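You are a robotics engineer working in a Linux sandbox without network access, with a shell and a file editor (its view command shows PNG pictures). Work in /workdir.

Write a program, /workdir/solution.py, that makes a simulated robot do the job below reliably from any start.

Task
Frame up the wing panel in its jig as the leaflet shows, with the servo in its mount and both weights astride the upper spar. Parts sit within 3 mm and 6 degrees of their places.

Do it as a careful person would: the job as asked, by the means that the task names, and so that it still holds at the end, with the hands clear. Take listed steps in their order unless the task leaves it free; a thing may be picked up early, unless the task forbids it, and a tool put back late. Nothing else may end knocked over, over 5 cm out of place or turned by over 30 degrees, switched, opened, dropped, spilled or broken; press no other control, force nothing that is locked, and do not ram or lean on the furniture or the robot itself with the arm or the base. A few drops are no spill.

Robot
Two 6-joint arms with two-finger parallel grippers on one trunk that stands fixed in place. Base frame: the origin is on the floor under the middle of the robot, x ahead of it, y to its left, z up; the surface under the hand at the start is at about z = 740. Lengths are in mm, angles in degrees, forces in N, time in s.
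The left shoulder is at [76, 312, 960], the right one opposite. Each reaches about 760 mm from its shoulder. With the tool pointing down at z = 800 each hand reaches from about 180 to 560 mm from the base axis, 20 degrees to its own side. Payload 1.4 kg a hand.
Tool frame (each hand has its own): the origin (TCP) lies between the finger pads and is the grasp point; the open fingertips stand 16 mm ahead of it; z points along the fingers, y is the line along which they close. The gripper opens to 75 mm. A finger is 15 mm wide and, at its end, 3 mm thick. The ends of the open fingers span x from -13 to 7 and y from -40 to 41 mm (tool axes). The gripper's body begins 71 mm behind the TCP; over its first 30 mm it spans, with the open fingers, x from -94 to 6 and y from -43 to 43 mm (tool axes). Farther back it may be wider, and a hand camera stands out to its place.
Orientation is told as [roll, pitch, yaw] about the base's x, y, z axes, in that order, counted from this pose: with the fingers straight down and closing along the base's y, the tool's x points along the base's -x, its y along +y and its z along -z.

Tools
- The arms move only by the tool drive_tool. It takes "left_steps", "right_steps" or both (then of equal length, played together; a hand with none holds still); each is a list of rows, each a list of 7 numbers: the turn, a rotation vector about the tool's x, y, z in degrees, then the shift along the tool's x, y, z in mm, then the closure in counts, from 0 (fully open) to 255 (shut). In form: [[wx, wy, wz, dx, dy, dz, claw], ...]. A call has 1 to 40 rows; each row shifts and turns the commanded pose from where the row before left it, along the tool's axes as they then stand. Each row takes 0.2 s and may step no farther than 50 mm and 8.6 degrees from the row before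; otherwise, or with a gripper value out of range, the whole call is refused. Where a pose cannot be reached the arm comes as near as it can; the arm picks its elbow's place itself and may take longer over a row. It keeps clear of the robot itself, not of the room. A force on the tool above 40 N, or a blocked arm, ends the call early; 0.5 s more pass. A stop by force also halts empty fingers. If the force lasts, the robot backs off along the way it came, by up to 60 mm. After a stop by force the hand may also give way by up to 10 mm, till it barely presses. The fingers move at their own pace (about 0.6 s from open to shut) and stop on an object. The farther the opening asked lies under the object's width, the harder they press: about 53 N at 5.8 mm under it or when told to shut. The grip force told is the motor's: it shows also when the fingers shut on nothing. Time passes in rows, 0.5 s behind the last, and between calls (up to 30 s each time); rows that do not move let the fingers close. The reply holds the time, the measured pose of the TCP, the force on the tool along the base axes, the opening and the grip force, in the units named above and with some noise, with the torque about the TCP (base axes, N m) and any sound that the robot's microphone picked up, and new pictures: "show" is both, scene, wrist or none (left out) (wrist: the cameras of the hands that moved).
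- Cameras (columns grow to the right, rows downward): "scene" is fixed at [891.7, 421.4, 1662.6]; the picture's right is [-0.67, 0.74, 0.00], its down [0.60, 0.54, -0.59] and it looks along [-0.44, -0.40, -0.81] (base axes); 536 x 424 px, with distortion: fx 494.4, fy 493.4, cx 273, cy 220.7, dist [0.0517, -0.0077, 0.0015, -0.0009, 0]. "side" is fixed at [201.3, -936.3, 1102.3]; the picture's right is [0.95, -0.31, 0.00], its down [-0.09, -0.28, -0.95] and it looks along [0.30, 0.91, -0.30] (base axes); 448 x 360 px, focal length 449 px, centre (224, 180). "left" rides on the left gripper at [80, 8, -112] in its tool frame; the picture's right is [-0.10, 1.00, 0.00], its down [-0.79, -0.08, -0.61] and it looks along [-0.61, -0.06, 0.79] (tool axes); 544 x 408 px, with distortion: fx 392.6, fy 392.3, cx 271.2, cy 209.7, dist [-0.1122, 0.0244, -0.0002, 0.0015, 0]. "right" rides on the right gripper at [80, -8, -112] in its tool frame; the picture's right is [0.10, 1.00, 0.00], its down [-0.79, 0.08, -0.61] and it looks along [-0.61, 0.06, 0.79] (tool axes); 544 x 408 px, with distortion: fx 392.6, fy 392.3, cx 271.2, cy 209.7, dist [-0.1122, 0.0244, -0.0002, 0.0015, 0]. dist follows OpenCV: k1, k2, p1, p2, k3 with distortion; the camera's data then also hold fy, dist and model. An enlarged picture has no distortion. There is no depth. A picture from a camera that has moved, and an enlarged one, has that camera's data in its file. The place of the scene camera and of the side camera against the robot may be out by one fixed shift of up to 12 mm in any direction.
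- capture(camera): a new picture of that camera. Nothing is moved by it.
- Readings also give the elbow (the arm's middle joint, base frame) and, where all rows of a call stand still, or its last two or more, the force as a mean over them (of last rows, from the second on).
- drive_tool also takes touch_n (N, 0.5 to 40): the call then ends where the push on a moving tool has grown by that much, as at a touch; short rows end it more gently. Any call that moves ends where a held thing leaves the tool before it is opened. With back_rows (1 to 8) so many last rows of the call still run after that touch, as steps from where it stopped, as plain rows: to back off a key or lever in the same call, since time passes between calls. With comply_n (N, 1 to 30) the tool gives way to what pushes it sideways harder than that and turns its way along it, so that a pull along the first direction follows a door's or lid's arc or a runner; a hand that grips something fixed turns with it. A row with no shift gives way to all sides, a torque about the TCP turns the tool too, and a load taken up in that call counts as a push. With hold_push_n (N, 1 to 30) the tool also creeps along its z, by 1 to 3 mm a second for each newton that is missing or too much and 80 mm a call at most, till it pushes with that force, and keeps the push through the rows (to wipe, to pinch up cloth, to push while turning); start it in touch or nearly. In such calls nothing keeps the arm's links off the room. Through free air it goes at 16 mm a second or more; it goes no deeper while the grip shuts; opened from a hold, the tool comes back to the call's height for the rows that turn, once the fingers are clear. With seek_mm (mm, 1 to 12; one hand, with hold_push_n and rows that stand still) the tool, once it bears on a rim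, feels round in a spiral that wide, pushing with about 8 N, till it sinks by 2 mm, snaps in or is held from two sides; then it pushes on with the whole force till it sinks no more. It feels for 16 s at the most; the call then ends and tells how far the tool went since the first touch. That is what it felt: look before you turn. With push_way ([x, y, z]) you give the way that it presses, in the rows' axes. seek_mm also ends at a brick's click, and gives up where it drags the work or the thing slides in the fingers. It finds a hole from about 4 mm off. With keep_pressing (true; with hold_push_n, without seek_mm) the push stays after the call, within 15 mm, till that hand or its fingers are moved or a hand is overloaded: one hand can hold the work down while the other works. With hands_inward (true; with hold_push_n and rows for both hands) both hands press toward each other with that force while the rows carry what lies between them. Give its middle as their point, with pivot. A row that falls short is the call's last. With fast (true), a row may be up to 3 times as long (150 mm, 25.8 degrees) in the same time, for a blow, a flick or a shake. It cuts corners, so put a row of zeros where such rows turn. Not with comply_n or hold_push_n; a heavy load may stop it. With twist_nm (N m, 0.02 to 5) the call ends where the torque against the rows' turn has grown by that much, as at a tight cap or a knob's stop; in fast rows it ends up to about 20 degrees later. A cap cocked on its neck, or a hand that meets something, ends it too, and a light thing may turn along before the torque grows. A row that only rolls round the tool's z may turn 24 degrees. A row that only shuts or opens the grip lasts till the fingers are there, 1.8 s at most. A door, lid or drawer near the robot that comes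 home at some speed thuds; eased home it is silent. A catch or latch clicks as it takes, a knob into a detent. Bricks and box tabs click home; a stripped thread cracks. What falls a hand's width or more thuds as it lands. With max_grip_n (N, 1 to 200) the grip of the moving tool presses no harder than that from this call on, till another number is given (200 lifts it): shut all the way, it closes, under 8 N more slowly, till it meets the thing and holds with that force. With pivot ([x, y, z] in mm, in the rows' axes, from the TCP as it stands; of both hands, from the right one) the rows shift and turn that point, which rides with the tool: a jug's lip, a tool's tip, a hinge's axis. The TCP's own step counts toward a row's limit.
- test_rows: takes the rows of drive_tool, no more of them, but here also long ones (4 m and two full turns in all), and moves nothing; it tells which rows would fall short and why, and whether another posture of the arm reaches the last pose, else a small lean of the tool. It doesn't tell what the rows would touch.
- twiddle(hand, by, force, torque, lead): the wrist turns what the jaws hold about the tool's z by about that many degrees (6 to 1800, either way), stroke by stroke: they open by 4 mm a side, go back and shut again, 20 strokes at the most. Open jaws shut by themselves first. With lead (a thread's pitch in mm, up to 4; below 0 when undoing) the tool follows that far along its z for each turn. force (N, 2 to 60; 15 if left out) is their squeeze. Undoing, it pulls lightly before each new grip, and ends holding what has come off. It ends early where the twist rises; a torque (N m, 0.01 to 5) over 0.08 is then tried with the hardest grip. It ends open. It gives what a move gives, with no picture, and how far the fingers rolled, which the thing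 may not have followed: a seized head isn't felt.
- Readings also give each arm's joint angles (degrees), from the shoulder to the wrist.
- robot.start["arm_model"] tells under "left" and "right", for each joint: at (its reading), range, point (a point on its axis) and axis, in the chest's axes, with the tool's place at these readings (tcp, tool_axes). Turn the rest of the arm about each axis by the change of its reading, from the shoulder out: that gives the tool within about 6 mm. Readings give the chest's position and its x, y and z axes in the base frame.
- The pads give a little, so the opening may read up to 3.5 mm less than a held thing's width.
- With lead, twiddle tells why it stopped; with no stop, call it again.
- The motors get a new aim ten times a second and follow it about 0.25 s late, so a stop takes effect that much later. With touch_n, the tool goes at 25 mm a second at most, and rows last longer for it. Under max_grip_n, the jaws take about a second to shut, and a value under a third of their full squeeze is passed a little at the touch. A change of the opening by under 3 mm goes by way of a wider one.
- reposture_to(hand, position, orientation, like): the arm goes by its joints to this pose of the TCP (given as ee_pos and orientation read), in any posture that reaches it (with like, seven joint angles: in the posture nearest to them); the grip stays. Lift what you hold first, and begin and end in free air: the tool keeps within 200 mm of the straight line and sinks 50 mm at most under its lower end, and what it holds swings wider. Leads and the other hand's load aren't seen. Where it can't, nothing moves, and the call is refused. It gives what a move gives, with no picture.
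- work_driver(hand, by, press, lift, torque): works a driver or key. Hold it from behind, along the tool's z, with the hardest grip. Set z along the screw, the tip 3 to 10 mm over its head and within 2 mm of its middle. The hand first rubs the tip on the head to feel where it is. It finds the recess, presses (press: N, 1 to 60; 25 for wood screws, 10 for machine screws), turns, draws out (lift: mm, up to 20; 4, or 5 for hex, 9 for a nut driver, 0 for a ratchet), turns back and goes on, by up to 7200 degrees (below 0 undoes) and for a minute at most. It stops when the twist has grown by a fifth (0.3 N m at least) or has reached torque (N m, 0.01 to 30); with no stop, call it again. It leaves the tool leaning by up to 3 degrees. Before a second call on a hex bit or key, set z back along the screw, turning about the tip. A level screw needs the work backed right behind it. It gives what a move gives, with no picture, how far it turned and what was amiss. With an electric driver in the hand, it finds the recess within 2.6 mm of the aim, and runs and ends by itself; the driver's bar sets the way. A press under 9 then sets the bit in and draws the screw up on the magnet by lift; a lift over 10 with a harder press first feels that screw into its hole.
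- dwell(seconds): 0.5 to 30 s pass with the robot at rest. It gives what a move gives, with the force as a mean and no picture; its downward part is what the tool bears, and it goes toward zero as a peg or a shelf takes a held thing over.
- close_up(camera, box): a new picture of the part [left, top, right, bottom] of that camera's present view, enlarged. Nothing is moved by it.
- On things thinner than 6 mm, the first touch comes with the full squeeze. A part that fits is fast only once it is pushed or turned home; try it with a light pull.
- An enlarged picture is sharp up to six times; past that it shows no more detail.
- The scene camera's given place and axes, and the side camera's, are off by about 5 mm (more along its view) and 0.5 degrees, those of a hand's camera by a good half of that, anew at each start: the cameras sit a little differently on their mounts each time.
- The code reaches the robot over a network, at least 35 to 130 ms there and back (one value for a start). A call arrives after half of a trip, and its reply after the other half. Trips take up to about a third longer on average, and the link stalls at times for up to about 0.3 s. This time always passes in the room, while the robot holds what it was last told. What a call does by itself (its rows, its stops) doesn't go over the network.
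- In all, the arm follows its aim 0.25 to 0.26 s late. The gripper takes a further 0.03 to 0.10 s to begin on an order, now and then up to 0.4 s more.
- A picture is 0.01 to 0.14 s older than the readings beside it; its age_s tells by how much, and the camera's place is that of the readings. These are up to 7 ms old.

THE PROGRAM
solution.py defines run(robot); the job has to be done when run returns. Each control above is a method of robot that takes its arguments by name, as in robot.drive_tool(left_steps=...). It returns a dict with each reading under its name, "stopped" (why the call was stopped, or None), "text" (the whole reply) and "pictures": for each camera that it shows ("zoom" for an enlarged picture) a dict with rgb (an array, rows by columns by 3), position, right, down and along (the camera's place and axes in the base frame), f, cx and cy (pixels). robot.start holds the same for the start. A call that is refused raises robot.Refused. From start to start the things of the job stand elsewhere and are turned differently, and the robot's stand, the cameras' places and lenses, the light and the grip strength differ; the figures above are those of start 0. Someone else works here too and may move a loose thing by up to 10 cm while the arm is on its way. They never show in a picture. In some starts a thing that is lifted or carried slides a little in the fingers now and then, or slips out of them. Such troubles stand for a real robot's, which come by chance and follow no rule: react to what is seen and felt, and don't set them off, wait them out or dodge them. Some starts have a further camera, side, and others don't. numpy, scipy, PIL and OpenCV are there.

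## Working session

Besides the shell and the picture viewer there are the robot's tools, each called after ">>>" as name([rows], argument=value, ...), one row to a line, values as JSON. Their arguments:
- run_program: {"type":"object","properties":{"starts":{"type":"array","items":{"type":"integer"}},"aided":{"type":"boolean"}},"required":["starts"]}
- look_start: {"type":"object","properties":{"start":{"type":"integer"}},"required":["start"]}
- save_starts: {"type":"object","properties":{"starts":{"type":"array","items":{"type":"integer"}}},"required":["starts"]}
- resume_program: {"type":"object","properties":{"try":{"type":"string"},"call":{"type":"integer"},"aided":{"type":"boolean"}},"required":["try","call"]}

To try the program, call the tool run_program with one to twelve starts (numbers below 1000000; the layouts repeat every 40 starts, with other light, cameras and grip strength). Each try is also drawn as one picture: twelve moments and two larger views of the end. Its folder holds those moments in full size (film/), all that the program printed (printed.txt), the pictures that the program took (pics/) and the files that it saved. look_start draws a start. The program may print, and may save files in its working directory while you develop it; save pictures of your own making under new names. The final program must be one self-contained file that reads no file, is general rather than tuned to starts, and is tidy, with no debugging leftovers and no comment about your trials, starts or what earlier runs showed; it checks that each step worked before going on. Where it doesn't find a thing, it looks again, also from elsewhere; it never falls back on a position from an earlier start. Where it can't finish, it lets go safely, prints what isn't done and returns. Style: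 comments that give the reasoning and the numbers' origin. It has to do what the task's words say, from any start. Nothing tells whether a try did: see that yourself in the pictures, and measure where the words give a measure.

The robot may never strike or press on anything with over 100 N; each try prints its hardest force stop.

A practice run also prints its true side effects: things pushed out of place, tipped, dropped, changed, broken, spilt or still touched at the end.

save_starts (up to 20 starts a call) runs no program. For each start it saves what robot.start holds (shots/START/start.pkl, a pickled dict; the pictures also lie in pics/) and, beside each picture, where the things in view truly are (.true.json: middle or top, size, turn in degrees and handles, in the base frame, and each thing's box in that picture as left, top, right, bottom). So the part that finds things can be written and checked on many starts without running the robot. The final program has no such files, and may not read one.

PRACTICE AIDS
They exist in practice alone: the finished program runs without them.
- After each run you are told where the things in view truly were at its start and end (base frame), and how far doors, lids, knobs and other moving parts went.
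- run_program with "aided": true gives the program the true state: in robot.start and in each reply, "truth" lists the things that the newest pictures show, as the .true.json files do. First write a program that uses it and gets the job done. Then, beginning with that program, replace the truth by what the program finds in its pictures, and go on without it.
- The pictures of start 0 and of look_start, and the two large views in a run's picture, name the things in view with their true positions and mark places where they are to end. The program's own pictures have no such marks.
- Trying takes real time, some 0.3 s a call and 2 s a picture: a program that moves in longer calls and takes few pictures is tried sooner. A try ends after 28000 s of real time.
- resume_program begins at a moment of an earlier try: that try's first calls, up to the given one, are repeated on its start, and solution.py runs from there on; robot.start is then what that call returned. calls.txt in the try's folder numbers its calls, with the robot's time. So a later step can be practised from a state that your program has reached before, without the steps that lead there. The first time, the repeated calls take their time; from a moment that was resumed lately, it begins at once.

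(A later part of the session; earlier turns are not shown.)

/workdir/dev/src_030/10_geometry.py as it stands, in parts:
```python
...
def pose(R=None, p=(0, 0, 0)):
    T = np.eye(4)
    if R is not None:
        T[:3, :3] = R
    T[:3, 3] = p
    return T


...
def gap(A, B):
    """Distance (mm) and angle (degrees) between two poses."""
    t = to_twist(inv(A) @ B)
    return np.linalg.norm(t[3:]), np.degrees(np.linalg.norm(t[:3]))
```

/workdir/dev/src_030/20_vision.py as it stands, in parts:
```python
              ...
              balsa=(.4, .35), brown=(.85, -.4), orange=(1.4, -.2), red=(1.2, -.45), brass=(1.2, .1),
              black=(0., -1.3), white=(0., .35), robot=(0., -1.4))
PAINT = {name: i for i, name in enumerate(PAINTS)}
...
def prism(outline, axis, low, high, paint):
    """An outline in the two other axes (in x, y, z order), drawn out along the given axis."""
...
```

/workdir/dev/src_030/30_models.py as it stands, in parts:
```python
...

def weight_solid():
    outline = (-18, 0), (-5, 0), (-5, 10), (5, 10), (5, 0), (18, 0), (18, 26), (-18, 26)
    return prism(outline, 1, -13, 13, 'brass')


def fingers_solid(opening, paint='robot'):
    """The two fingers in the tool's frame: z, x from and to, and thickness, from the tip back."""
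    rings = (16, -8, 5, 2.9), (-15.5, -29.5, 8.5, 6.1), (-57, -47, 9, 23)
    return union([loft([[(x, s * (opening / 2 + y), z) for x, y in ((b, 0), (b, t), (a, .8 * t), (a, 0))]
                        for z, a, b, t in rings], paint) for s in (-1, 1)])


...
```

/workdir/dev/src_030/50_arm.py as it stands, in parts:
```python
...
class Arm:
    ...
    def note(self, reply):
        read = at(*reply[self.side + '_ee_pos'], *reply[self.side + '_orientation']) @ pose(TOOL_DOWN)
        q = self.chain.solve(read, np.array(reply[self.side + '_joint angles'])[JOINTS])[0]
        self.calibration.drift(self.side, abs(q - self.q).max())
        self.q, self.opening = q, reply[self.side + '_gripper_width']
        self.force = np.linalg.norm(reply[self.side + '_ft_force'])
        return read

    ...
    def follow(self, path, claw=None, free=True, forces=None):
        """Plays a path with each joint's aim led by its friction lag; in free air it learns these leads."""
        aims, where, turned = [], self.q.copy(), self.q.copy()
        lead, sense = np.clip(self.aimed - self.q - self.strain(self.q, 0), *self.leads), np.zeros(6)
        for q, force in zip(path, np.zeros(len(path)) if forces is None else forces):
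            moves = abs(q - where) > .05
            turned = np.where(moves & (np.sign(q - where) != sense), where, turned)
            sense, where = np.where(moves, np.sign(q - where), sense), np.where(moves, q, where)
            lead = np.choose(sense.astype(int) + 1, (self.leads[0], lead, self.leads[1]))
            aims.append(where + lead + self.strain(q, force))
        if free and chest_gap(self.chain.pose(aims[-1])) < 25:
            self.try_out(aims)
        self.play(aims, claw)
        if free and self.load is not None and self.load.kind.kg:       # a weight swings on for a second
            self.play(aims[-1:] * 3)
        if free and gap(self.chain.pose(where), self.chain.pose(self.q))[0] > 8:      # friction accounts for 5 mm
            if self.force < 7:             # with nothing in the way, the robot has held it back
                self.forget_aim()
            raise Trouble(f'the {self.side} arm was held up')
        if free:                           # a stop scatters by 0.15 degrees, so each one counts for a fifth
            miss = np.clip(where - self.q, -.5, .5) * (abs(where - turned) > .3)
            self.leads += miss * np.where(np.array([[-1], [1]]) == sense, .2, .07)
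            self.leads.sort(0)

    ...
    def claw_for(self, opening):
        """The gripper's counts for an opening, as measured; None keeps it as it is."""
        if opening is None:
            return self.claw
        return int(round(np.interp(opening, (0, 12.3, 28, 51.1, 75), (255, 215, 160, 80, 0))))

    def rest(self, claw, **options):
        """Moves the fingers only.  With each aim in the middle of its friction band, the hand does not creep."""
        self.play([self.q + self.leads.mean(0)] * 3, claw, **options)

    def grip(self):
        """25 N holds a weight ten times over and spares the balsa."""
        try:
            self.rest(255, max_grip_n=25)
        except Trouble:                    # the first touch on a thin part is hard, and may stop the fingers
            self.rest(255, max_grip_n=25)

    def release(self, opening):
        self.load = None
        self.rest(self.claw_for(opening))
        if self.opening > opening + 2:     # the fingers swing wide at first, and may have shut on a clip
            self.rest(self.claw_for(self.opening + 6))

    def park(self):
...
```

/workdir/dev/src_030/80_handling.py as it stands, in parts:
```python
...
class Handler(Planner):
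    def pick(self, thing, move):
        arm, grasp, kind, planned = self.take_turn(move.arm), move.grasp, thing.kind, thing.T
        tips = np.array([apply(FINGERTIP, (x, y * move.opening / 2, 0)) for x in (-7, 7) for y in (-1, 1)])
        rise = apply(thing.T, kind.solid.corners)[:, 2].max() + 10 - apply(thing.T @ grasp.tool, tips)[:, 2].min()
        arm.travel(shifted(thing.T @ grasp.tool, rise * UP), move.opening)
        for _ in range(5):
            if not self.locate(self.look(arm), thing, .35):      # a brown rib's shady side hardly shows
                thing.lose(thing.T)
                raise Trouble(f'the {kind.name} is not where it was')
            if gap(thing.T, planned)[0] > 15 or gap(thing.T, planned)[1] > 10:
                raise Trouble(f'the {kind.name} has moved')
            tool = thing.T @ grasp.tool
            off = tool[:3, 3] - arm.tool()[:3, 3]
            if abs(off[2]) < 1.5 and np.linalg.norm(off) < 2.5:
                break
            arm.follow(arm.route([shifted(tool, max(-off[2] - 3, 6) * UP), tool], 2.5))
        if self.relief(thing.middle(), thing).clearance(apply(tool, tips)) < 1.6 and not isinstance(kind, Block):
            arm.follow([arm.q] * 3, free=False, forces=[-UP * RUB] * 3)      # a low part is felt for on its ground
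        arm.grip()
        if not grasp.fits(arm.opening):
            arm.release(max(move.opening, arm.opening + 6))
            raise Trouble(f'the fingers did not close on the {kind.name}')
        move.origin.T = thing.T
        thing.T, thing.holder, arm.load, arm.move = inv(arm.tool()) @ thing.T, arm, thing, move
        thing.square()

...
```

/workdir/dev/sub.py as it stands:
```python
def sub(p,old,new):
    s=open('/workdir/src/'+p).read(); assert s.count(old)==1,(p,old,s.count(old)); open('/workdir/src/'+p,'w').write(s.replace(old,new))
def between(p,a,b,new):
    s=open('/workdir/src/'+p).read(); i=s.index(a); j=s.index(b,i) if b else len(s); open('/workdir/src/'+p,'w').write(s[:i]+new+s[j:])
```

```bash
cd /workdir; cat src/90_job*; cat dev/hook.py; cat dev/build.py
```

```text
# ======================================================================================
# The job, in the leaflet's order.
# ======================================================================================

def rib_steps(kind, slots):
    """Far slots come first, so that the near ones are still free for handing a rib from one arm to the other."""
    return [(f'{kind.name} in slot {slot}', kind, Place(at(0, SLOTS[slot - 1], 0), 11)) for slot in slots]


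STEPS = [('lower spar', SPRUCE_SPAR, Place(at(SPAR_X, 0, 0), 9)),
         *rib_steps(BROWN_RIB, (1, 2)), *rib_steps(ORANGE_RIB, (6, 5)), *rib_steps(BALSA_RIB, (9, 8, 7, 4, 3)),
         # Its rounded nose finds the stops, so it is aimed a little toward them.
         ('leading edge', LEADING_EDGE, Place(at(-82, 0, 0), 16)),
         ('trailing edge', TRAILING_EDGE, Place(at(88.5, 0, 0), 11)),
         ('front carbon spar', CARBON_SPAR, Place(at(CARBON_X[0], 0, NOTCH_FLOORS[CARBON_X[0]]), 10.5)),
         ('rear carbon spar', CARBON_SPAR, Place(at(CARBON_X[1], 0, NOTCH_FLOORS[CARBON_X[1]]), 10)),
         ('upper spar', SPRUCE_SPAR, Place(at(SPAR_X, 0, NOTCH_FLOORS[SPAR_X]), 11)),
         ('servo mount', MOUNT, Place(at(RECESS_X, -19, 10), 11.5, snug=True)),
         ('servo', SERVO, Place(at(RECESS_X, -19, 5.7), 18.5, snug=True)),
         ('weight by the root', WEIGHT, Place(at(SPAR_X, 95, 18), 13)),
         ('weight by the tip', WEIGHT, Place(at(SPAR_X, -133, 18), 13))]
# The trailing edge is first laid on the ribs' tails, where it tips to their slope.
ON_TAILS = Place(at(54, 0, rib_height(41)), 6, False, at(53.5, 0, rib_height(53.5), pitch=15.5))


class Job(Handler):
    def push_out(self, thing):
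        """Pushes the trailing edge down the ribs' tails until it drops in between them and the stops.

        Its place lies too far out for an upright tool, and nothing there would guide it in from above.
        """
        start = apply(thing.T, thing.kind.corners)[:, 0].min() - 6
        for arm, y, lean in [(arm, y, lean) for lean in (-30, -40) for y in (-19, 19) for arm in self.arms[::-1]]:
            # The open fingers stand in two gaps between ribs and push with their far corners.
            first, last = (at(x, y, 10.5, pitch=lean) @ pose(TOOL_DOWN) @ at(6.5) @ inv(FINGERTIP) for x in (start, 78))
            if arm.ease(last) > 3:
                self.take_turn(arm).travel(shifted(first, 30 * UP), 73)
                self.look(arm)
                arm.slide(shifted(first, 27 * UP))
                arm.slide(first)
                self.look(arm)
                arm.slide(first)
                arm.slide(last, 1.5, free=False)
                arm.slide(shifted(last, (-10, 0, 3)), free=False)
                arm.back_off()
                thing.T = at(88.5, 0, 0)
                return arm
        raise Missing('no hand reaches the trailing edge\'s place')

    def make_room(self, thing):
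        """For a part that no hand can grip: moves a loose neighbour aside, or else has the part looked at afresh."""
        for other in self.things:
            if (isinstance(other.kind, Block) and other is not thing and other.T is not None and not other.placed
                    and np.linalg.norm(other.middle() - thing.middle()) < 70):
                for place in self.on_mat(other, other.kind.RESTS[:1])[:1]:
                    if self.plan(other, place).grasp is not None:
                        return self.advance(other, place)
        thing.lose()
        raise Trouble(f'no hand can grip the {thing.kind.name} as it seems to lie')

    def advance(self, thing, place):
        """One move of a part toward its place."""
        if any(arm.load not in (None, thing) for arm in self.arms):
            raise Trouble('a hand still holds another part')
        if thing.holder is None:
            if thing.T is None and not self.find(thing):
                raise Missing(f'the {thing.kind.name} was not found')
            if isinstance(thing.kind, Block):      # its neighbours should be known before the fingers go down
                for other in self.things:
                    if other.T is None and isinstance(other.kind, Block) and not other.sought:
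                        self.find(other)
            if thing.kind is TRAILING_EDGE and np.linalg.norm((thing.T[:3, 3] - (65, 0, 10)) / (30, 3, 12)) < 1:
                return self.check(self.push_out(thing), thing, place)
            move = self.plan(thing, ON_TAILS if thing.kind is TRAILING_EDGE else place)
            if move.grasp is None:
                return self.make_room(thing)
            self.tried.append(move)
            self.pick(thing, move)
        arm = thing.holder
        for target in arm.move.place, arm.move.origin:     # if it will not go in, it goes back for a new grasp
            if self.put(arm, target):
                arm.back_off()
                if target.tipped is not None:
                    target, thing.T = Place(target.tipped, target.rise, False), target.tipped
                return self.check(arm, thing, target)
        raise Trouble(f'the {thing.kind.name} does not sit down')

    def recover(self, keep=None):
        """Lifts the hands.  A part that is still between the fingers is set down, unless it is the one to keep."""
        for arm in self.arms:
            thing = arm.load
            if thing is not None and not arm.move.grasp.fits(arm.opening):
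                print(f'the {thing.kind.name} has left the fingers')
                thing.lose(*[end.T for end in (arm.move.place, arm.move.origin) if gap(end.T, thing.where())[0] < 60])
            try:
                if not arm.parked:
                    arm.slide(arm.raised(arm.tool()), 5)
                if arm.load not in (None, keep):
                    self.give_back(arm)
            except Trouble as trouble:
                print(trouble)

    def fitted(self, kind, place):
        return next((thing for thing in self.things if thing.kind is kind and thing.placed and place.holds(thing)), None)

    def undone(self):
        return [(name, kind, place) for name, kind, place in STEPS if not self.fitted(kind, place)]

    def is_pinned(self, thing):
        """Whether something lies on the part, and would be torn out with it."""
        return self.depth(thing, thing.T) > 5

    def install(self, kind, place):
        """False if the part is not in its place after six moves or tries."""
        spare = [thing for thing in self.things if thing.kind is kind and not thing.placed]
        thing = min(spare, key=lambda t: 1e4 if t.T is None else np.linalg.norm(t.T[:3, 3] - place.T[:3, 3]))
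        for tries_left in range(6, -1, -1):
            if thing.T is not None and thing.holder is None:
                thing.placed = place.holds(thing)
                if thing.placed:
                    self.tried = []
                    return True
                if gap(thing.T, place.T)[0] < 10 and self.is_pinned(thing):
                    raise Missing(f'the {kind.name} is out of place under other parts')
            if tries_left:
                keep = thing if thing.holder is None and tries_left > 1 else None      # for one more try with this grasp
                try:
                    self.advance(thing, place)
                except Missing:
                    raise
                except Trouble as trouble:
                    print(trouble)
                    self.recover(keep)
        print(f'the {kind.name} would not go in')
        return False

    def review(self):
        """Looks once more at every part that is in, since later work or someone else may have shifted it."""
        for _, kind, place in STEPS:
            thing = self.fitted(kind, place)
            if thing is not None and not self.is_pinned(thing):
                arm = self.right if place.T[1, 3] > 0 else self.left
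                self.other(arm).park()
                self.check(arm, thing, place)
                thing.placed = thing.T is not None and place.holds(thing)

    def build(self):
        """Whenever a part will not go in, those before it are checked and, if need be, put in anew."""
        for _ in range(4):
            try:
                if len(self.things) < len(STEPS):
                    self.find_jig()
                    self.take_stock()
                for _, kind, place in self.undone():
                    if not self.install(kind, place):
                        break
                self.review()
                if not self.undone():
                    return
            except Missing:
                raise
            except Trouble as trouble:
                print(trouble)
                self.recover()

    def withdraw(self):
        """Sets down what is held and takes the hands clear."""
        for _ in range(3):
            try:
                for arm in self.arms:
                    if arm.load is not None:
                        self.recover()
                    arm.park()
            except Trouble as trouble:
                print(trouble)


def run(robot):
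    job = Job(robot)
    try:
        job.build()
    except (Trouble, robot.Refused) as trouble:
        print(trouble)
    finally:
        job.withdraw()
    undone = [name for name, _, _ in job.undone()]
    print('Not done: ' + ', '.join(undone) if undone else 'The panel is framed up.')

# ---------------- development hook (not in the final program) ----------------
import pickle, base64, os, traceback, zlib, time as _time, builtins
np.set_printoptions(precision=1, suppress=True, linewidth=200)
KINDS = {k.name: k for k in KIT}
class Dev:
    calls = 0; t = 0.; truth = {}; log = None; job = None; last = None; pics = 0; replies = []
def log(*a):
    if Dev.log is not None:
        Dev.log.write('%4d %6.1f/%.0f ' % (Dev.calls, Dev.t, _time.time() - Dev.t0) + ' '.join(str(x) for x in a) + '\n'); Dev.log.flush()
def print(*a):
    log('PRINT', *a); builtins.print('[%d]' % Dev.calls, *a)
def fmt(T):
    if T is None: return 'None'
    return '(%.1f %.1f %.1f|%.1f %.1f %.1f)' % (*T[:3, 3], *Rotation.from_matrix(T[:3, :3]).as_euler('xyz', degrees=True))
def ftool(T): return fmt(T @ pose(TOOL_DOWN))
class Proxy:
    def __init__(s, r): s._r = r; s.start = r.start; s.Refused = r.Refused
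    def __getattr__(s, name):
        f = getattr(s._r, name)
        def call(**k):
            Dev.calls += 1
            r = f(**k); Dev.t = r.get('t', Dev.t); Dev.last = r
            if 'truth' in r and r.get('pictures'): Dev.truth = r['truth']
            if r.get('pictures'): Dev.pics += 1
            Dev.replies.append((Dev.calls, name, k, {a: b for a, b in r.items() if a not in ('pictures',)}))
            if r.get('stopped'): log('STOPPED', r['stopped'])
            extra = [l for l in r.get('text', '').split('\n') if any(w in l.lower() for w in ('sound', 'heard', 'thud', 'click', 'slid', 'short'))]
            if name == 'test_rows': log('  test', r['text'][:250]); extra = []
            if extra: log('TEXT', extra)
            return r
        return call
def dump(job):
    d = dict(cal=dict(job.calibration.__dict__), calls=Dev.calls, job={k: v for k, v in job.__dict__.items() if k not in ('calibration', 'arms', 'left', 'right', 'things', 'robot', 'find_jig', 'take_stock', 'tried', 'leads')})
    idx = lambda t: None if t is None else [i for i, o in enumerate(job.things) if o is t][0]
    d['arms'] = [dict({k: v for k, v in a.__dict__.items() if k not in ('robot', 'calibration', 'chain', 'load', 'lens', 'cell', 'move')}, move=a.move and (a.move.grasp.tool, a.move.grasp.width), chain=dict(a.chain.__dict__), load=idx(a.load),
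                      lens=dict(a.lens, rgb=a.lens['rgb'].shape)) for a in job.arms]
    d['things'] = [dict({k: v for k, v in t.__dict__.items() if isinstance(v, (np.ndarray, int, float, bool, np.bool_, type(None), str, list))}, kind=t.kind.name, holder=t.holder and t.holder.side) for t in job.things]
    return pickle.dumps(d)
def restore(blob, robot):
    d = pickle.loads(blob); job = object.__new__(_Job); job.__dict__.update(d['job']); job.robot = robot; job.tried = []; job.leads = []
    job.calibration = Calibration.__new__(Calibration); job.calibration.__dict__.update(d['cal'])
    job.arms = []
    for a in d['arms']:
        arm = Arm.__new__(Arm); arm.__dict__.update(a); arm.robot, arm.calibration = robot, job.calibration
        arm.chain = Chain.__new__(Chain); arm.chain.__dict__.update(a['chain']); arm.lens = dict(a['lens'], rgb=np.zeros(a['lens']['rgb'], np.uint8)); job.arms.append(arm)
        if arm.__dict__.get('move'): arm.move = Move(); arm.move.grasp = Grasp(*a['move'], 0)
    job.left, job.right = job.arms; job.things = []
    for t in d['things']:
        th = Thing(KINDS[t['kind']]); th.__dict__.update(t); th.kind = KINDS[t['kind']]; th.holder = t['holder'] and getattr(job, t['holder']); job.things.append(th)
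    for arm in job.arms: arm.load = None if arm.load is None else job.things[arm.load]
    Dev.calls = d['calls']
    return job
def save_overlay(view, sightings, tag):
    if Dev.log is None: return
    im = cv2.resize(view.rgb.astype(np.uint8), None, fx=1.5, fy=1.5, interpolation=cv2.INTER_CUBIC)[..., ::-1].copy()
    for s in sightings:
        if hasattr(s, 'edges'):
            for p, f in zip(view.project(s.edges.points), s.found):
                cv2.circle(im, tuple(np.round(((p + .5) * 1.5 - .5) * 8).astype(int)), 7, (0, 255, 0) if f else (0, 0, 255), -1, cv2.LINE_AA, 3)
    cv2.putText(im, '%d %s' % (Dev.calls, tag), (5, 22), 0, .7, (0, 255, 255), 2)
    Dev.files['%04d_%s.jpg' % (Dev.calls, tag.replace(' ', '_'))] = cv2.imencode('.jpg', im, [1, 85])[1].tobytes()
def truth_of(thing):
    """True middle minus estimated middle, in the jig frame."""
    things = Dev.truth.get('things', []) if isinstance(Dev.truth, dict) else Dev.truth
    if not things or thing.T is None or Dev.true_jig is None: return ''
    word = thing.kind.name.split()[0]
    c = [t for t in things if word in t['name'] and 'centre' in t]
    if not c: return ''
    m = thing.middle(); t = min(c, key=lambda t: np.linalg.norm(np.array(t['centre']) - Dev.true_jig - m))
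    return 'TRUE %s yaw %s tilt %s off %s' % (np.array(t['centre']) - Dev.true_jig, t['yaw'], t['tilt'], np.array(t['centre']) - Dev.true_jig - m)
def wrap(cls, name, after, before=None):
    f = getattr(cls, name); static = any(isinstance(c.__dict__.get(name), staticmethod) for c in cls.__mro__)
    def g(self, *a, **k):
        if before: before(self, *a, **k)
        r = f(*a, **k) if static else f(self, *a, **k)
        if after: after(r, self, *a, **k)
        return r
    setattr(cls, name, g)
_likelier, _track = likelier, track
def likelier(a, b):
    Dev.sighting = _likelier(a, b); Dev.alt = '[%.0f|%.0f]' % (a.merit(), b.merit()); return Dev.sighting
Dev.tracks = []
def track(*a, **k):
    s = Dev.sighting = _track(*a, **k); Dev.alt = ''; Dev.tracks = Dev.tracks[-200:] + [s]; return s
def _shot(r, self, arm, *a, **k):
    Dev.tracks = []; Dev.before = self.T.copy()
    if Dev.job is not None and Dev.log is not None:
        p = Dev.last['pictures']['zoom']
        Dev.files['%04d.snap' % Dev.calls] = pickle.dumps(dict(job=dump(Dev.job), side=arm.side, truth=Dev.truth, picture=dict(p, rgb=cv2.imencode('.png', p['rgb'])[1].tobytes())))
wrap(Shot, '__init__', _shot)
def _jig(r, self, shot):
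    s = max(Dev.tracks, key=Sighting.merit) if Dev.tracks else Sighting(None, None)
    d = to_twist(inv(Dev.before) @ shot.T); tip = apply(inv(shot.arm.camera_mount()), (0, 0, 16))
    log('  look', shot.arm.side[0], 'jig', r, '%.2f %d' % (s.share, s.count), 'tipshift', apply(shot.T, tip) - apply(Dev.before, tip), 'tool', ftool(shot.arm.tool()))
    Dev.jig_sighting = s
    if not r: save_overlay(shot.view, [s], 'nojig')
wrap(Cell, 'learn_from_jig', _jig)
wrap(Cell, 'learn_from_fingers', lambda r, self, arm: log('  fingers', arm.side, r, '%.2f %d' % (Dev.tracks[-1].share, Dev.tracks[-1].count), self.calibration.part(arm.side, Calibration.MOUNT) / [DEG, DEG, DEG, 1, 1, 1]))
def _loc(r, self, shot, thing, *a, **k):
    s = Dev.sighting; log('  locate', shot.arm.side[0], thing.kind.name, r, '%.2f %d' % (s.share, s.count), Dev.alt, fmt(thing.T), truth_of(thing)); save_overlay(shot.view, [s, Dev.jig_sighting], 'loc')
wrap(Cell, 'locate', _loc); wrap(Cell, 'locate_at', _loc)
def _load(r, self, shot, th, *a):
    s = Dev.sighting; t = to_twist(inv(FINGERTIP) @ th.T @ inv(Dev.held) @ FINGERTIP) / [DEG, DEG, DEG, 1, 1, 1]
    log('  load', 'own' if shot.arm is th.holder else 'side', r is not None, '%.2f %d' % (s.share, s.count), Dev.alt, fmt(th.where()), 'slid', t if shot.arm is th.holder else t[[1, 3, 5]], truth_of(th)); save_overlay(shot.view, [s, Dev.jig_sighting], 'load')
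wrap(Cell, 'sight_load', _load, lambda self, shot, th, *a: setattr(Dev, 'held', th.T))
def _ident(r, self, looks, thing, poses):
    r = r[0].T, r[1], r[0]; shot = looks[-1][0]; mine = [s for s in Dev.tracks if hasattr(s, 'edges') and s.edges.view is shot.view and (r[0] is None or not thing.kind.differ(s.T, r[0], 15, 20))]
    s = max(mine or [Sighting(None, None)], key=Sighting.merit)
    log('  identify', thing.kind.name, 'margin', r[1], len(looks), len(poses), '%.2f %d' % (r[2].share, r[2].count), fmt(r[0]), truth_of(Thing(thing.kind, r[0]))); save_overlay(shot.view, [s], 'ident'); Dev.sighting = s
wrap(Finder, 'identify', _ident, lambda *a, **k: setattr(Dev, 'tracks', []))
wrap(Finder, 'survey', lambda r, self, *a, **k: log('  leads', [(l.hue, l.middle[:2].round().tolist(), round(l.area), round(np.ptp(l.points @ l.axis))) for l in self.leads]))
def _play(r, self, aims, claw=None, **k):
    log('  play', self.side[0], len(aims), 'tool', ftool(self.tool()), 'w %.1f' % self.opening, 'F', np.array(Dev.last[self.side + '_ft_force']), ('held ' + fmt(self.load.where())) if self.load else '', 'lead', np.round(self.aimed - self.q, 2).tolist(), np.round(self.leads, 2).tolist())
wrap(Arm, 'play', _play)
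def _follow(r, self, path, claw=None, free=True, forces=None):
    m = gap(self.chain.pose(path[-1]), self.chain.pose(self.q))[0]
    if free and m > 3: log('  miss %.1f F %.1f' % (m, self.force))
wrap(Arm, 'follow', _follow)
def _plan(m, self, thing, place):
    if m.grasp is None: return log(' PLAN none', thing.kind.name, fmt(thing.T))
    t = m.grasp.tool @ FINGERTIP
    log(' PLAN', thing.kind.name, m.arm.side, 'tip', t[:3, 3], 'from', ftool(thing.T @ m.grasp.tool), 'to', ftool(m.place.T @ m.grasp.tool), 'cost %.1f' % m.cost, 'final', any(gap(m.place.T, w.T)[0] < .1 for w in place.ways(thing.kind)), 'open', m.opening, m.parting)
wrap(Planner, 'plan', _plan)
for _n in 'pick put line_up level_spar nudge is_home let_go check push_out recover find make_room review give_back withdraw'.split():
    if hasattr(Job, _n): wrap(Job, _n, (lambda n: lambda r, *a, **k: isinstance(r, (bool, np.bool_)) and log(' ', n, '->', r))(_n), (lambda n: lambda *a, **k: log(' ' + n.upper()))(_n))
def _stock(r, self):
    for t in self.things: log('  stock', t.kind.name, fmt(t.T), truth_of(t))
wrap(Finder, 'take_stock', _stock)
class Halt(BaseException): pass
def _before_install(self, *a, **k):
    n = sum(t.placed for t in self.things)
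    Dev.files['step%02d.state' % n] = dump(self)
    log('STEP', n, STEPS[n][0] if n < len(STEPS) else '', 'pics', Dev.pics)
    if n >= STOP_AT: raise Halt
wrap(Job, 'install', None, _before_install)
_run, _Job = run, Job
def run(robot):
    global Job
    Dev.log = open('log.txt', 'w'); Dev.files = {}; Dev.true_jig = None; Dev.replies = []; Dev.calls = Dev.pics = 0; Dev.job = None
    robot = Proxy(robot); t0 = Dev.t0 = _time.time()
    Dev.truth = robot.start.get('truth', [])
    things = Dev.truth.get('things', []) if isinstance(Dev.truth, dict) else Dev.truth
    if RESUME:
        blob, Dev.true_jig = pickle.loads(zlib.decompress(base64.b64decode(RESUME)))
    else:
        ribs = [t['centre'] for t in things if 'rib' in t['name']]
        if len(ribs) == 9: Dev.true_jig = np.array([ribs[0][0] - 35, min(r[1] for r in ribs) - 201, 766])
    Dev.files['true_jig'] = Dev.true_jig
    def make(robot):
        Dev.job = restore(blob, robot) if RESUME else _Job(robot)
        if RESUME:
            Dev.job.find_jig = Dev.job.take_stock = lambda: None
        return Dev.job
    class JobMaker:
        def __new__(cls, robot=None): return make(robot) if robot is not None else object.__new__(_Job)
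    Job = JobMaker
    try:
        _run(robot)
    except Halt:
        print('halted')
    except Exception:
        log(traceback.format_exc()); print('CRASH', traceback.format_exc()[-200:])
    finally:
        Job = _Job
        builtins.print('calls %d pics %d t %.0f real %.0f' % (Dev.calls, Dev.pics, Dev.t, _time.time() - t0))
        Dev.files['replies'] = Dev.replies
        pickle.dump(Dev.files, open('files.pkl', 'wb'))
"""build.py [final] | [stop=K] [resume=runs/NNN_startS:K]"""
import sys, glob, pickle, base64, zlib
o=dict(a.split('=') if '=' in a else (a,1) for a in sys.argv[1:])
src=''.join(open(f).read() for f in sorted(glob.glob('/workdir/src/*.py')))
if 'final' not in o:
    res=''
    if 'resume' in o:
        d,k=o['resume'].split(':'); F=pickle.load(open(d+'/files.pkl','rb')); blob=pickle.loads(F['%04d.snap'%int(k[1:])])['job'] if k[0]=='c' else F['step%02d.state'%int(k)]
        res=base64.b64encode(zlib.compress(pickle.dumps((blob,F['true_jig'])))).decode(); print('resume at call',pickle.loads(blob)['calls'])
    src+='\nSTOP_AT=%d\nRESUME=%r\n'%(int(o.get('stop',99)),res)+open('/workdir/dev/hook.py').read()
    if 'extra' in o: src+=open(o['extra']).read()
open('/workdir/solution.py','w').write(src); compile(src,'s','exec')
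```

```bash
cd /workdir; for f in dev/sub.py dev/rl.py dev/t1.py dev/t4.py dev/why2.py dev/tident.py dev/sm.sh dev/lg.sh dev/mc.py; do echo "== $f"; cat $f; done; ls runs | tail -30
```

```text
== dev/sub.py
def sub(p,old,new):
    s=open('/workdir/src/'+p).read(); assert s.count(old)==1,(p,old,s.count(old)); open('/workdir/src/'+p,'w').write(s.replace(old,new))
def between(p,a,b,new):
    s=open('/workdir/src/'+p).read(); i=s.index(a); j=s.index(b,i) if b else len(s); open('/workdir/src/'+p,'w').write(s[:i]+new+s[j:])
== dev/rl.py
exec(open('/workdir/dev/dv.py').read())
STOP_AT=99;RESUME=''
_p=print
exec(compile(open('/workdir/dev/hook.py').read(),'hook','exec'),globals())
print=_p
np.set_printoptions(precision=2,suppress=True,linewidth=190)
_F={}
def files(run):
    if run not in _F: _F[run]=pickle.load(open('/workdir/runs/'+run+'/files.pkl','rb'))
    return _F[run]
def snap(run,c):
    d=pickle.loads(files(run)['%04d.snap'%c]); job=restore(d['job'],None); p=d['picture']; p['rgb']=cv2.imdecode(np.frombuffer(p['rgb'],np.uint8),1)
    shot=Shot.__new__(Shot); shot.arm=getattr(job,d['side']); shot.view=View(p); shot.refresh(); Dev.before=shot.T; Dev.truth=d['truth']; Dev.true_jig=files(run)['true_jig']; Dev.tracks=[]
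    return job,shot
def moves(run,side,state='step00.state'):
    """(call, rows of joint aims, q before, q after)"""
    F=files(run); k=sorted(k for k in F if k.endswith('.state'))[0]; job=restore(F[k],None); arm=getattr(job,side); first=Dev.calls; T=arm.aim; q=arm.q; a=arm.aimed; out=[]
    for c,name,k,r in F['replies']:
        if c>first and name=='drive_tool' and side+'_steps' in k:
            aims=[a]
            for row in k[side+'_steps']:
                T=T@from_twist(np.r_[np.array(row[:3])*DEG,row[3:6]]); a=arm.chain.solve(T,a)[0]; aims.append(a)
            read=at(*r[side+'_ee_pos'],*r[side+'_orientation'])@pose(TOOL_DOWN); q1=arm.chain.solve(read,np.array(r[side+'_joint angles'])[JOINTS])[0]
            out.append((c,np.array(aims),q,q1)); q=q1
    return out
== dev/t1.py
exec(open('/workdir/dev/rl.py').read())
run='030_start130'
ims=[]
for c in 589,593:
    job,shot=snap(run,c); shot.sees_jig=job.learn_from_jig(shot); th=Thing(WEIGHT); job.things.append(th); bd=job.backdrop(shot)
    near=shot.ground(np.array([shot.view.width/2,shot.view.height*.5]),MAT_Z+7)
    sc=sorted(job.swept_guesses(shot,th,bd,near),key=lambda i:-i[0])
    for s,T in sc[:0]: print(c,'%.0f'%s,fmt(T))
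    cov=carried(at(*WEIGHT.middle),WEIGHT.GUESSED)
    for T in job.guesses(shot,th,bd,near):
        s=job.sight(shot,bd,WEIGHT,T,cov); print('  guess',fmt(T),'->',fmt(s.T),'%.2f %d %.0f'%(s.share,s.count,s.merit(2)))
    T=at(-224.7,2.9,-25.9,0,0,98.7)
    for roll in 0,90,180,270:
        P=T@at(*WEIGHT.middle)@at(roll=roll)@at(*-WEIGHT.middle)
        s=job.sight(shot,bd,WEIGHT,P,cov/9); print('  roll',roll,fmt(s.T),'%.2f %d %.0f'%(s.share,s.count,s.merit(2)), job.fills(shot,bd,WEIGHT,s.T)); ims.append(overlay(shot.view,[s],1)[90:320,150:400])
sheet(ims,4,scale=1.5)
== dev/t4.py
exec(open('/workdir/dev/rl.py').read())
import re
P=files('032_start138')['probe']; print(P[1][5][:400]); rows={}
for side,y,z,yaw,pitch,text in P:
    m=re.search(r'row 2: ([^;]*); short by ([\d.]+) mm and ([\d.]+)',text)
    if 'row 1' in text or not m: s='   -    '
    else:
        x=120+float(m[2]); T=at(x,y,z,0,pitch,yaw)@pose(TOOL_DOWN); p=apply(T,HAND_OUTLINE); g=np.maximum(p[:,0]-CHEST_FRONT,p[:,2]-CHEST_TOP); i=g.argmin(); h=HAND_OUTLINE[i]
        part='c' if h[0]>60 else 'f' if h[2]>-56 else 'm' if h[0]<-90 else 'r' if abs(h[1])>60 else 'w'
        s='%3.0f%s%+3.0f%s'%(x,'b' if 'body' in m[1] else 'j',g[i],part)
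    rows.setdefault((side[0],z,yaw),[]).append(s)
print('pitch -25 0 15 25 35 45')
for k,v in rows.items(): print(k,' | '.join(v))
== dev/why2.py
import sys; sys.path.insert(0,'/workdir/dev')
from tplan import *
import warnings; warnings.simplefilter('ignore')
def why(x,y,kind,T):
    j=world(x,y); j.things=j.things[:15]; th=Thing(kind,T); j.things.append(th); th.T=T=j.relief(T[:3,3],th).settled(kind,T)
    s=Station(j.relief(T[:3,3],th),kind,Place(T,11,False)); seen=set()
    for g in [g for g in kind.grasps if s.upright(g)]:
        tool=T@g.tool; e=Rotation.from_matrix(tool[:3,:3]@TOOL_DOWN).as_euler('xyz',degrees=True); B=j.calibration.jig@tool
        if chest_gap(B)<-12: continue
        qs=[a.joints_for(tool) for a in j.arms]
        if all(q is None for q in qs): continue
        key=(g.width,tuple(e.round()),s.room(g)[0]<99)
        if key in seen: continue
        seen.add(key)
        print('w',g.width,e.round(),'tip',(g.tool@FINGERTIP)[:3,3].round(1),'gap %.0f'%chest_gap(B),'room',s.room(g),[None if q is None else ('%.0f'%a.chain.ease(q),q.round()) for a,q in zip(j.arms,qs)],['%.1f'%s.ease(a,g) for a in j.arms])
    print(j.left.chain.low,j.left.chain.high)
why(*eval(sys.argv[1]))
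== dev/tident.py
"""tident.py RUN | RUN:call[+call]:kindprefix ... [all=1]: identification again; only calls that show something unless all"""
exec(open('/workdir/dev/rl.py').read())
import re
ims=[]; opt=dict(a.split('=') for a in sys.argv[1:] if '=' in a)
for run in [a for a in sys.argv[1:] if '=' not in a]:
    if ':' in run: run,c,k=run.split(':'); todo=[([int(x) for x in c.split('+')],[n for n in KINDS if n.startswith(k)][0],'')]
    else: todo=[([int(m[1])],m[2],m[4].split('TRUE')[0]) for l in open('/workdir/runs/%s/log.txt'%run) for m in [re.match(r' *(\d+) .* identify (.*?) (True|False|margin)(.*)',l)] if m and (('None' in m[4])==('none' in opt)) and m[2].split()[0] in opt.get('kinds',m[2])]
    for cs,name,old in todo[:int(opt.get('n',99))]:
        looks,poses=[],[]; t=time.time()
        for c in cs:
            job,shot=snap(run,c); shot.sees_jig=job.learn_from_jig(shot); shot.cov=shot.cov+spread(.5,1.5)*(not shot.sees_jig); th=Thing(KINDS[name]); job.things.append(th)
            near=shot.ground(np.array([shot.view.width/2,shot.view.height*(.5 if shot.view.f>450 else .26)]),MAT_Z+7)
            looks.append((shot,job.backdrop(shot))); poses+=job.candidates(shot,th,looks[-1][1],near)
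            T,m=job.identify(looks,th,poses); s=Dev.sighting
        same=''
        if '(' in old and T is not None: same='SAME' if not th.kind.differ(T,at(*[float(x) for x in re.split(r'[ |]',old.split('(')[1].split(')')[0])]),3,6) else 'DIFF'
        th.T=T; print(run[-2:],cs,name,same,fmt(T),'sure' if m else 'unsure',len(poses),'%.2f %d'%(s.share,s.count),'%.1fs'%(time.time()-t),old if same!='SAME' else '')
        if same!='SAME' and (T is not None or 'none' not in opt): im=overlay(shot.view,[s],1); cv2.putText(im,'%s %d'%(run[-2:],c),(5,22),0,.7,(0,255,255),2); ims.append(im)
if ims: sheet(ims[:16],4,scale=.75)
== dev/sm.sh
#!/bin/bash
# sm.sh RUNNO : one line per start
for d in /workdir/runs/$1*; do echo -n "== ${d##*/}: "; awk '$0 ~ /STEP|is_home -> False|PRINT|TEXT|put -> False|FIND/' $d/log.txt | sed -E 's/^ *([0-9]+) +[0-9.\/]+ +/\1 /; s/ pics.*//; s/is_home -> False/NH/; s/STEP ([0-9]+).*/S\1/; s/PRINT //; s/stopped short: stopped in row [0-9]+ \([a-z ]*\)//; s/; the commanded.*//; s/\(the readings.*//; s/Not done.*/NOT DONE/' | cut -c1-90 | tr '\n' ';' | sed -E 's/[0-9]+ S([0-9]+);/&/g'; echo; done
== dev/lg.sh
#!/bin/bash
# lg.sh RUN FROM TO [grep pattern]
awk -v a=$2 -v b=$3 '$1>=a && $1<=b' /workdir/runs/$1/log.txt | grep -E "${4:-.}" | sed -E 's/^ *([0-9]+) +[0-9.\/]+ +/\1 /; s/ lead .*//; s/-0\.0/0/g; s/ +/ /g; s/\[ /[/g; s/ yaw / y/; s/ tilt / t/; s/tool \([^)]*\) (w [0-9.]+) (F \[[^]]*\]) held/\1 \2 held/; s/(look . jig [A-Za-z]+ [0-9.]+ [0-9]+ tipshift \[[^]]*\]).*/\1/; s/True/T/; s/ jig T//; s/tipshift //' | cut -c1-190
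== dev/mc.py
"""mc.py SEED N [side] : planner on random block poses"""
import sys; sys.path.insert(0,'/workdir/dev')
from tplan import *
cv2.setNumThreads(1)
def settle(j,th):
    k=th.kind; m=th.middle(); r=j.relief(m,th); T=th.T
    def low(T): return shifted(T,-UP*r.clearance(apply(T,k.surface),-.5))
    T=low(T)
    for it in range(40):
        m=apply(T,k.middle); c=[low(swung(T,m,np.array([np.cos(a),np.sin(a),0])*2*DEG)) for a in np.arange(8)*45*DEG]
        b=min(c,key=lambda P:apply(P,k.middle)[2])
        if apply(b,k.middle)[2]>m[2]-.02: break
        T=b
    th.T=T
rng=np.random.default_rng(int(sys.argv[1])); fails=0
for n in range(int(sys.argv[2])):
    x,y=rng.choice([417,467,517]),rng.choice([-160,-110,-60,-10]); j=world(x,y); j.things=j.things[:15]
    i=rng.choice([15,16,17]) if len(sys.argv)<4 else rng.choice([16,17])
    for name,kind,place in STEPS[:i]:
        c=[t for t in j.things if t.kind is kind and not t.placed]
        if not c: j.things.append(Thing(kind)); c=j.things[-1:]
        c[0].T=place.T; c[0].placed=True
    name,kind,place=STEPS[i]
    px=rng.uniform(max(205-x,-222),-135) if rng.random()<.6 else rng.uniform(max(205-x,-215),max(215-x,-195)); py=rng.uniform(-200,430)
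    rest=kind.RESTS[rng.integers(1,3 if kind is SERVO else 5)] if len(sys.argv)>3 else at()
    if len(sys.argv)>3: px=rng.uniform(-228,-214); py=rng.uniform(-200,400)
    th=Thing(kind,at(px,py,20,yaw=rng.uniform(-180,180))@rest@at(*-kind.middle)); j.things.append(th); settle(j,th); T0=th.T; o=[]; t0=time.time(); ok=False
    for k in range(6):
        m=j.plan(th,place)
        if m.grasp is None: o.append('FAIL'); break
        ok=m.final=any(gap(m.place.T,w.T)[0]<.1 for w in place.ways(kind)); o.append(describe(m)); th.T=m.place.T if m.place.tipped is None else m.place.tipped
        if ok: break
    if not ok or len(o)>3 or m.cost>14: print('ok ' if ok else 'BAD',(x,y),kind.name,'base x %.0f'%(px+x),'at(%.0f,%.0f,%.1f,%.0f,%.0f,%.0f)'%(*T0[:3,3],*Rotation.from_matrix(T0[:3,:3]).as_euler('xyz',degrees=True)),'tilt %.0f'%tilt(T0),' '.join(o),'%.0fs'%(time.time()-t0),flush=True)
    fails+=not ok
print('fails',fails,'of',sys.argv[2])
027_start80
027_start81
027_start82
027_start90
027_start91
027_start92
027_start93
027_start94
027_start95
027_start96
027_start97
027_start98
028_start90
029_start90
030_start120
030_start123
030_start124
030_start125
030_start126
030_start127
030_start130
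030_start132
030_start133
030_start136
030_start138
030_start139
031_start138
032_start138
fake0
fake1
```

```bash
cd /workdir; cat > /tmp/e1.py <<'EOF'
exec(open('/workdir/dev/sub.py').read())
sub('50_arm.py',"""        self.q, self.opening = q, reply[self.side + '_gripper_width']
""","""        self.q, self.opening, self.squeeze = q, reply[self.side + '_gripper_width'], reply[self.side + '_grip_force']
""")
sub('50_arm.py',"""        if self.opening > opening + 2:     # the fingers swing wide at first, and may have shut on a clip
            self.rest(self.claw_for(self.opening + 6))
""","""        if self.opening > opening + 2:     # the fingers swing wide at first, and may be late in coming back
            self.rest(self.claw)
        if self.opening > opening + 2 and self.squeeze > 3:      # on their way back they have shut on a clip
            self.rest(self.claw_for(self.opening + 6))
""")
between('50_arm.py','    def grip(self):','    def release',"""    def grip(self, newtons):
        try:
            self.rest(255, max_grip_n=newtons)
        except Trouble:                    # the first touch on a thin part is hard, and may stop the fingers
            self.rest(255, max_grip_n=newtons)

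""")
sub('80_handling.py',"arm.grip()","arm.grip(45 if kind.kg else 25)    # N: firm on the brass, and sparing the balsa")
sub('50_arm.py',"""        if free and gap(self.chain.pose(where), self.chain.pose(self.q))[0] > 8:      # friction accounts for 5 mm
""","""        # Friction leaves the tool 5 mm short, and more in stiff joints, where it also shows in the force.
        if free and gap(self.chain.pose(where), self.chain.pose(self.q))[0] > 8 + .4 * min(self.force, 10):
""")
between('30_models.py','def weight_solid','def fingers_solid','''def weight_solid():
    """The chamfers of its groove look darker than the faces beside them."""
    side = (4.6, 10), (4.6, 1.6), (6.2, 0), (18, 0), (18, 26)
    weight = prism([*side, *[(-x, z) for x, z in side[::-1]]], 1, -13, 13, 'brass')
    weight.paints[abs(weight.normals[:, 0] * weight.normals[:, 2]) > .1] = PAINT['bevel']
    return weight


''')
sub('20_vision.py',"""              black=(0., -1.3), white""","""              bevel=(1.2, -.5), black=(0., -1.3), white""")
EOF
python3 /tmp/e1.py; cat dev/dv.py | head -40; cat dev/rel.py; python3 dev/t1.py
```

```text
import numpy as np, cv2, pickle, glob, json, time, os, sys
np.set_printoptions(precision=2,suppress=True,linewidth=170)
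for f in sorted(glob.glob('/workdir/src/*.py')): exec(compile(open(f).read(),f,'exec'),globals())
def overlay(view,edges_list,scale=2):
    im=cv2.resize(view.rgb.astype(np.uint8),None,fx=scale,fy=scale,interpolation=cv2.INTER_CUBIC)[...,::-1].copy()
    for s in edges_list:
        if not hasattr(s,'edges'): continue
        e=s.edges; P=view.project(e.points)
        for p,f in zip(P,s.found):
            cv2.circle(im,tuple(np.round(((p+.5)*scale-.5)*8).astype(int)),8,(0,255,0) if f else (0,0,255),-1,cv2.LINE_AA,3)
    return im
def sheet(ims,cols,out='/workdir/pics/m.png',scale=1):
    if scale!=1: ims=[cv2.resize(i,None,fx=scale,fy=scale,interpolation=cv2.INTER_AREA) for i in ims]
    h=max(i.shape[0] for i in ims);w=max(i.shape[1] for i in ims)
    W=np.zeros((h*((len(ims)+cols-1)//cols),w*cols,3),np.uint8)
    for k,i in enumerate(ims): W[h*(k//cols):h*(k//cols)+i.shape[0],w*(k%cols):w*(k%cols)+i.shape[1]]=i
    cv2.imwrite(out,W)
class Fake:
    def __init__(s,n): s.start=pickle.load(open(f'/workdir/shots/{n}/start.pkl','rb'))
import pickle,glob,sys,re,numpy as np
for d in sorted(glob.glob('runs/0*_start*')):
    pass
    try: F=pickle.load(open(d+'/files.pkl','rb'))
    except Exception as e: continue
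    R={c:(n,k,r) for c,n,k,r in F.get("replies",[])}
    L=open(d+'/log.txt').read().split('\n')
    kind=''
    for l in L:
        m=re.search(r'PLAN (\w+ ?\w*) (left|right)',l)
        if m: kind=m.group(1)
        if 'LET_GO' in l:
            c=int(l.split()[0])+1
            out=[]
            for j in range(c,c+3):
                if j not in R or R[j][0]!='drive_tool': break
                n,k,r=R[j]; s='left' if 'left_steps' in k else 'right'
                claw=k[s+'_steps'][-1][6]; want=np.interp(claw,(0,80,160,215,255),(75,51.1,28,12.3,0))
                out.append((len(k[s+'_steps']),round(want,1),r[s+'_gripper_width'],r[s+'_grip_force']))
            if out and (out[0][2]-out[0][1]>1.8 or out[0][3]>1): print(d[5:],c,kind,out)
  guess (-225.7 3.1 -0.0|180.0 0.0 100.0) -> (-225.5 4.2 -0.1|-179.6 2.3 98.5) 0.87 153 109
  guess (-227.2 3.2 4.3|154.3 4.4 99.0) -> (-226.2 3.7 4.0|160.1 -0.0 97.7) 0.67 123 3
  guess (-225.7 3.1 -26.0|0.0 0.0 100.0) -> (-225.8 3.3 -26.7|1.0 1.8 98.6) 0.91 100 80
  guess (-212.1 5.4 -13.0|-90.0 -0.0 100.0) -> (-211.4 6.6 -15.1|-96.0 -0.4 98.7) 0.86 110 74
  guess (-238.5 0.8 -13.0|90.0 -0.0 100.0) -> (-239.7 2.3 -13.7|97.4 -0.2 98.4) 0.61 90 -24
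  guess (-223.1 -15.2 -8.2|-100.0 90.0 0.0) -> (-223.0 -15.6 -14.8|5.6 81.0 103.8) 0.55 54 -34
  guess (-227.6 10.4 -8.2|100.0 -90.0 0.0) -> (-227.9 9.6 -12.8|68.3 -85.2 30.3) 0.52 59 -51
  guess (-238.2 -4.6 -8.2|-10.0 90.0 0.0) -> (-238.8 -4.5 -10.8|172.8 85.7 -178.7) 0.49 50 -54
  guess (-212.6 -0.1 -8.2|10.0 -90.0 0.0) -> (-211.6 -2.8 -13.2|-87.2 -81.8 95.5) 0.44 56 -88
  guess (-215.8 3.2 -19.1|-25.7 4.4 99.0) -> (-212.7 6.6 -19.5|-37.3 -1.4 98.8) 0.59 67 -27
  roll 0 (-225.6 3.3 -26.3|0.6 1.8 98.7) 0.90 87 67 True
  roll 90 (-238.6 2.5 -14.9|91.6 -0.3 98.5) 0.73 98 26 True
  roll 180 (-225.5 4.2 0.0|-179.6 1.9 98.5) 0.88 152 110 True
  roll 270 (-213.0 6.2 -15.2|-88.3 0.1 98.8) 0.89 101 77 True
  guess (-224.5 3.6 -0.0|180.0 0.0 100.0) -> (-224.2 2.8 1.3|179.9 -0.2 98.0) 0.94 188 164
  guess (-211.2 5.4 -13.1|-90.0 0.0 100.0) -> (-211.4 6.0 -13.9|-92.4 -3.8 98.0) 0.77 103 43
  guess (-224.0 3.1 -26.1|0.0 0.0 100.0) -> (-224.4 2.9 -26.8|-0.1 1.2 98.5) 0.89 106 80
  guess (-237.4 1.4 -13.0|90.0 0.0 100.0) -> (-237.4 2.4 -14.5|88.7 -4.2 98.2) 0.83 99 59
  guess (-226.3 2.5 2.9|154.0 -0.0 90.0) -> (-225.3 2.4 2.7|151.7 -1.2 93.2) 0.64 124 -18
  guess (-220.1 -17.2 -8.0|-100.0 90.0 0.0) -> (-221.8 -18.6 -11.3|148.6 83.4 -112.8) 0.69 71 7
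  guess (-226.4 20.0 -8.1|100.0 -90.0 0.0) -> (-223.7 24.3 -5.6|-113.9 -81.2 -148.8) 0.41 48 -92
  guess (-211.3 9.4 -8.1|10.0 -90.0 0.0) -> (-206.6 12.9 -0.1|166.8 -75.3 -160.0) 0.35 51 -137
  guess (-235.1 -6.7 -8.0|-10.0 90.0 0.0) -> (-236.6 -7.6 -11.8|-120.5 83.7 -111.9) 0.62 71 -15
  guess (-226.7 2.6 -0.2|180.0 -0.0 80.0) -> (-224.3 2.8 0.8|180.0 -0.3 98.0) 0.95 189 171
  roll 0 (-224.5 2.8 -26.4|0.4 1.4 98.7) 0.90 109 85 True
  roll 90 (-238.5 2.0 -12.3|94.2 -4.2 98.2) 0.80 98 50 True
  roll 180 (-224.3 2.9 0.7|179.5 -0.1 98.0) 0.94 187 165 True
  roll 270 (-211.4 5.8 -13.2|-92.3 -3.6 98.0) 0.78 106 46 True<sys>:0: UserWarning: Gimbal lock detected. Setting third angle to zero since it is not possible to uniquely determine all angles.
```

```bash
cd /workdir; python3 dev/tident.py 030_start120 030_start123 030_start124 030_start125 030_start126 030_start127 030_start130 030_start133 kinds=weight 2>&1 | grep -v Warn | cut -c1-200
```

```text
Traceback (most recent call last):
  File "/workdir/dev/tident.py", line 16, in <module>
    if '(' in old and T is not None: same='SAME' if not th.kind.differ(T,at(*[float(x) for x in re.split(r'[ |]',old.split('(')[1].split(')')[0])]),3,6) else 'DIFF'
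                                                        ~~~~~~~~~~~~~~^^^^^^^^^^^^^^^^^^^^^^^^^^^^^^^^^^^^^^^^^^^^^^^^^^^^^^^^^^^^^^^^^^^^^^^^^^^^^^^^^^
  File "/workdir/src/35_kinds.py", line 38, in differ
    return (np.linalg.norm(apply(A, self.middle) - apply(B, self.middle)) > mm
                           ~~~~~^^^^^^^^^^^^^^^^
  File "/workdir/src/10_geometry.py", line 27, in apply
    return np.asarray(points, float) @ T[:3, :3].T + T[:3, 3]
                                       ~^^^^^^^^
TypeError: 'Sighting' object is not subscriptable
```

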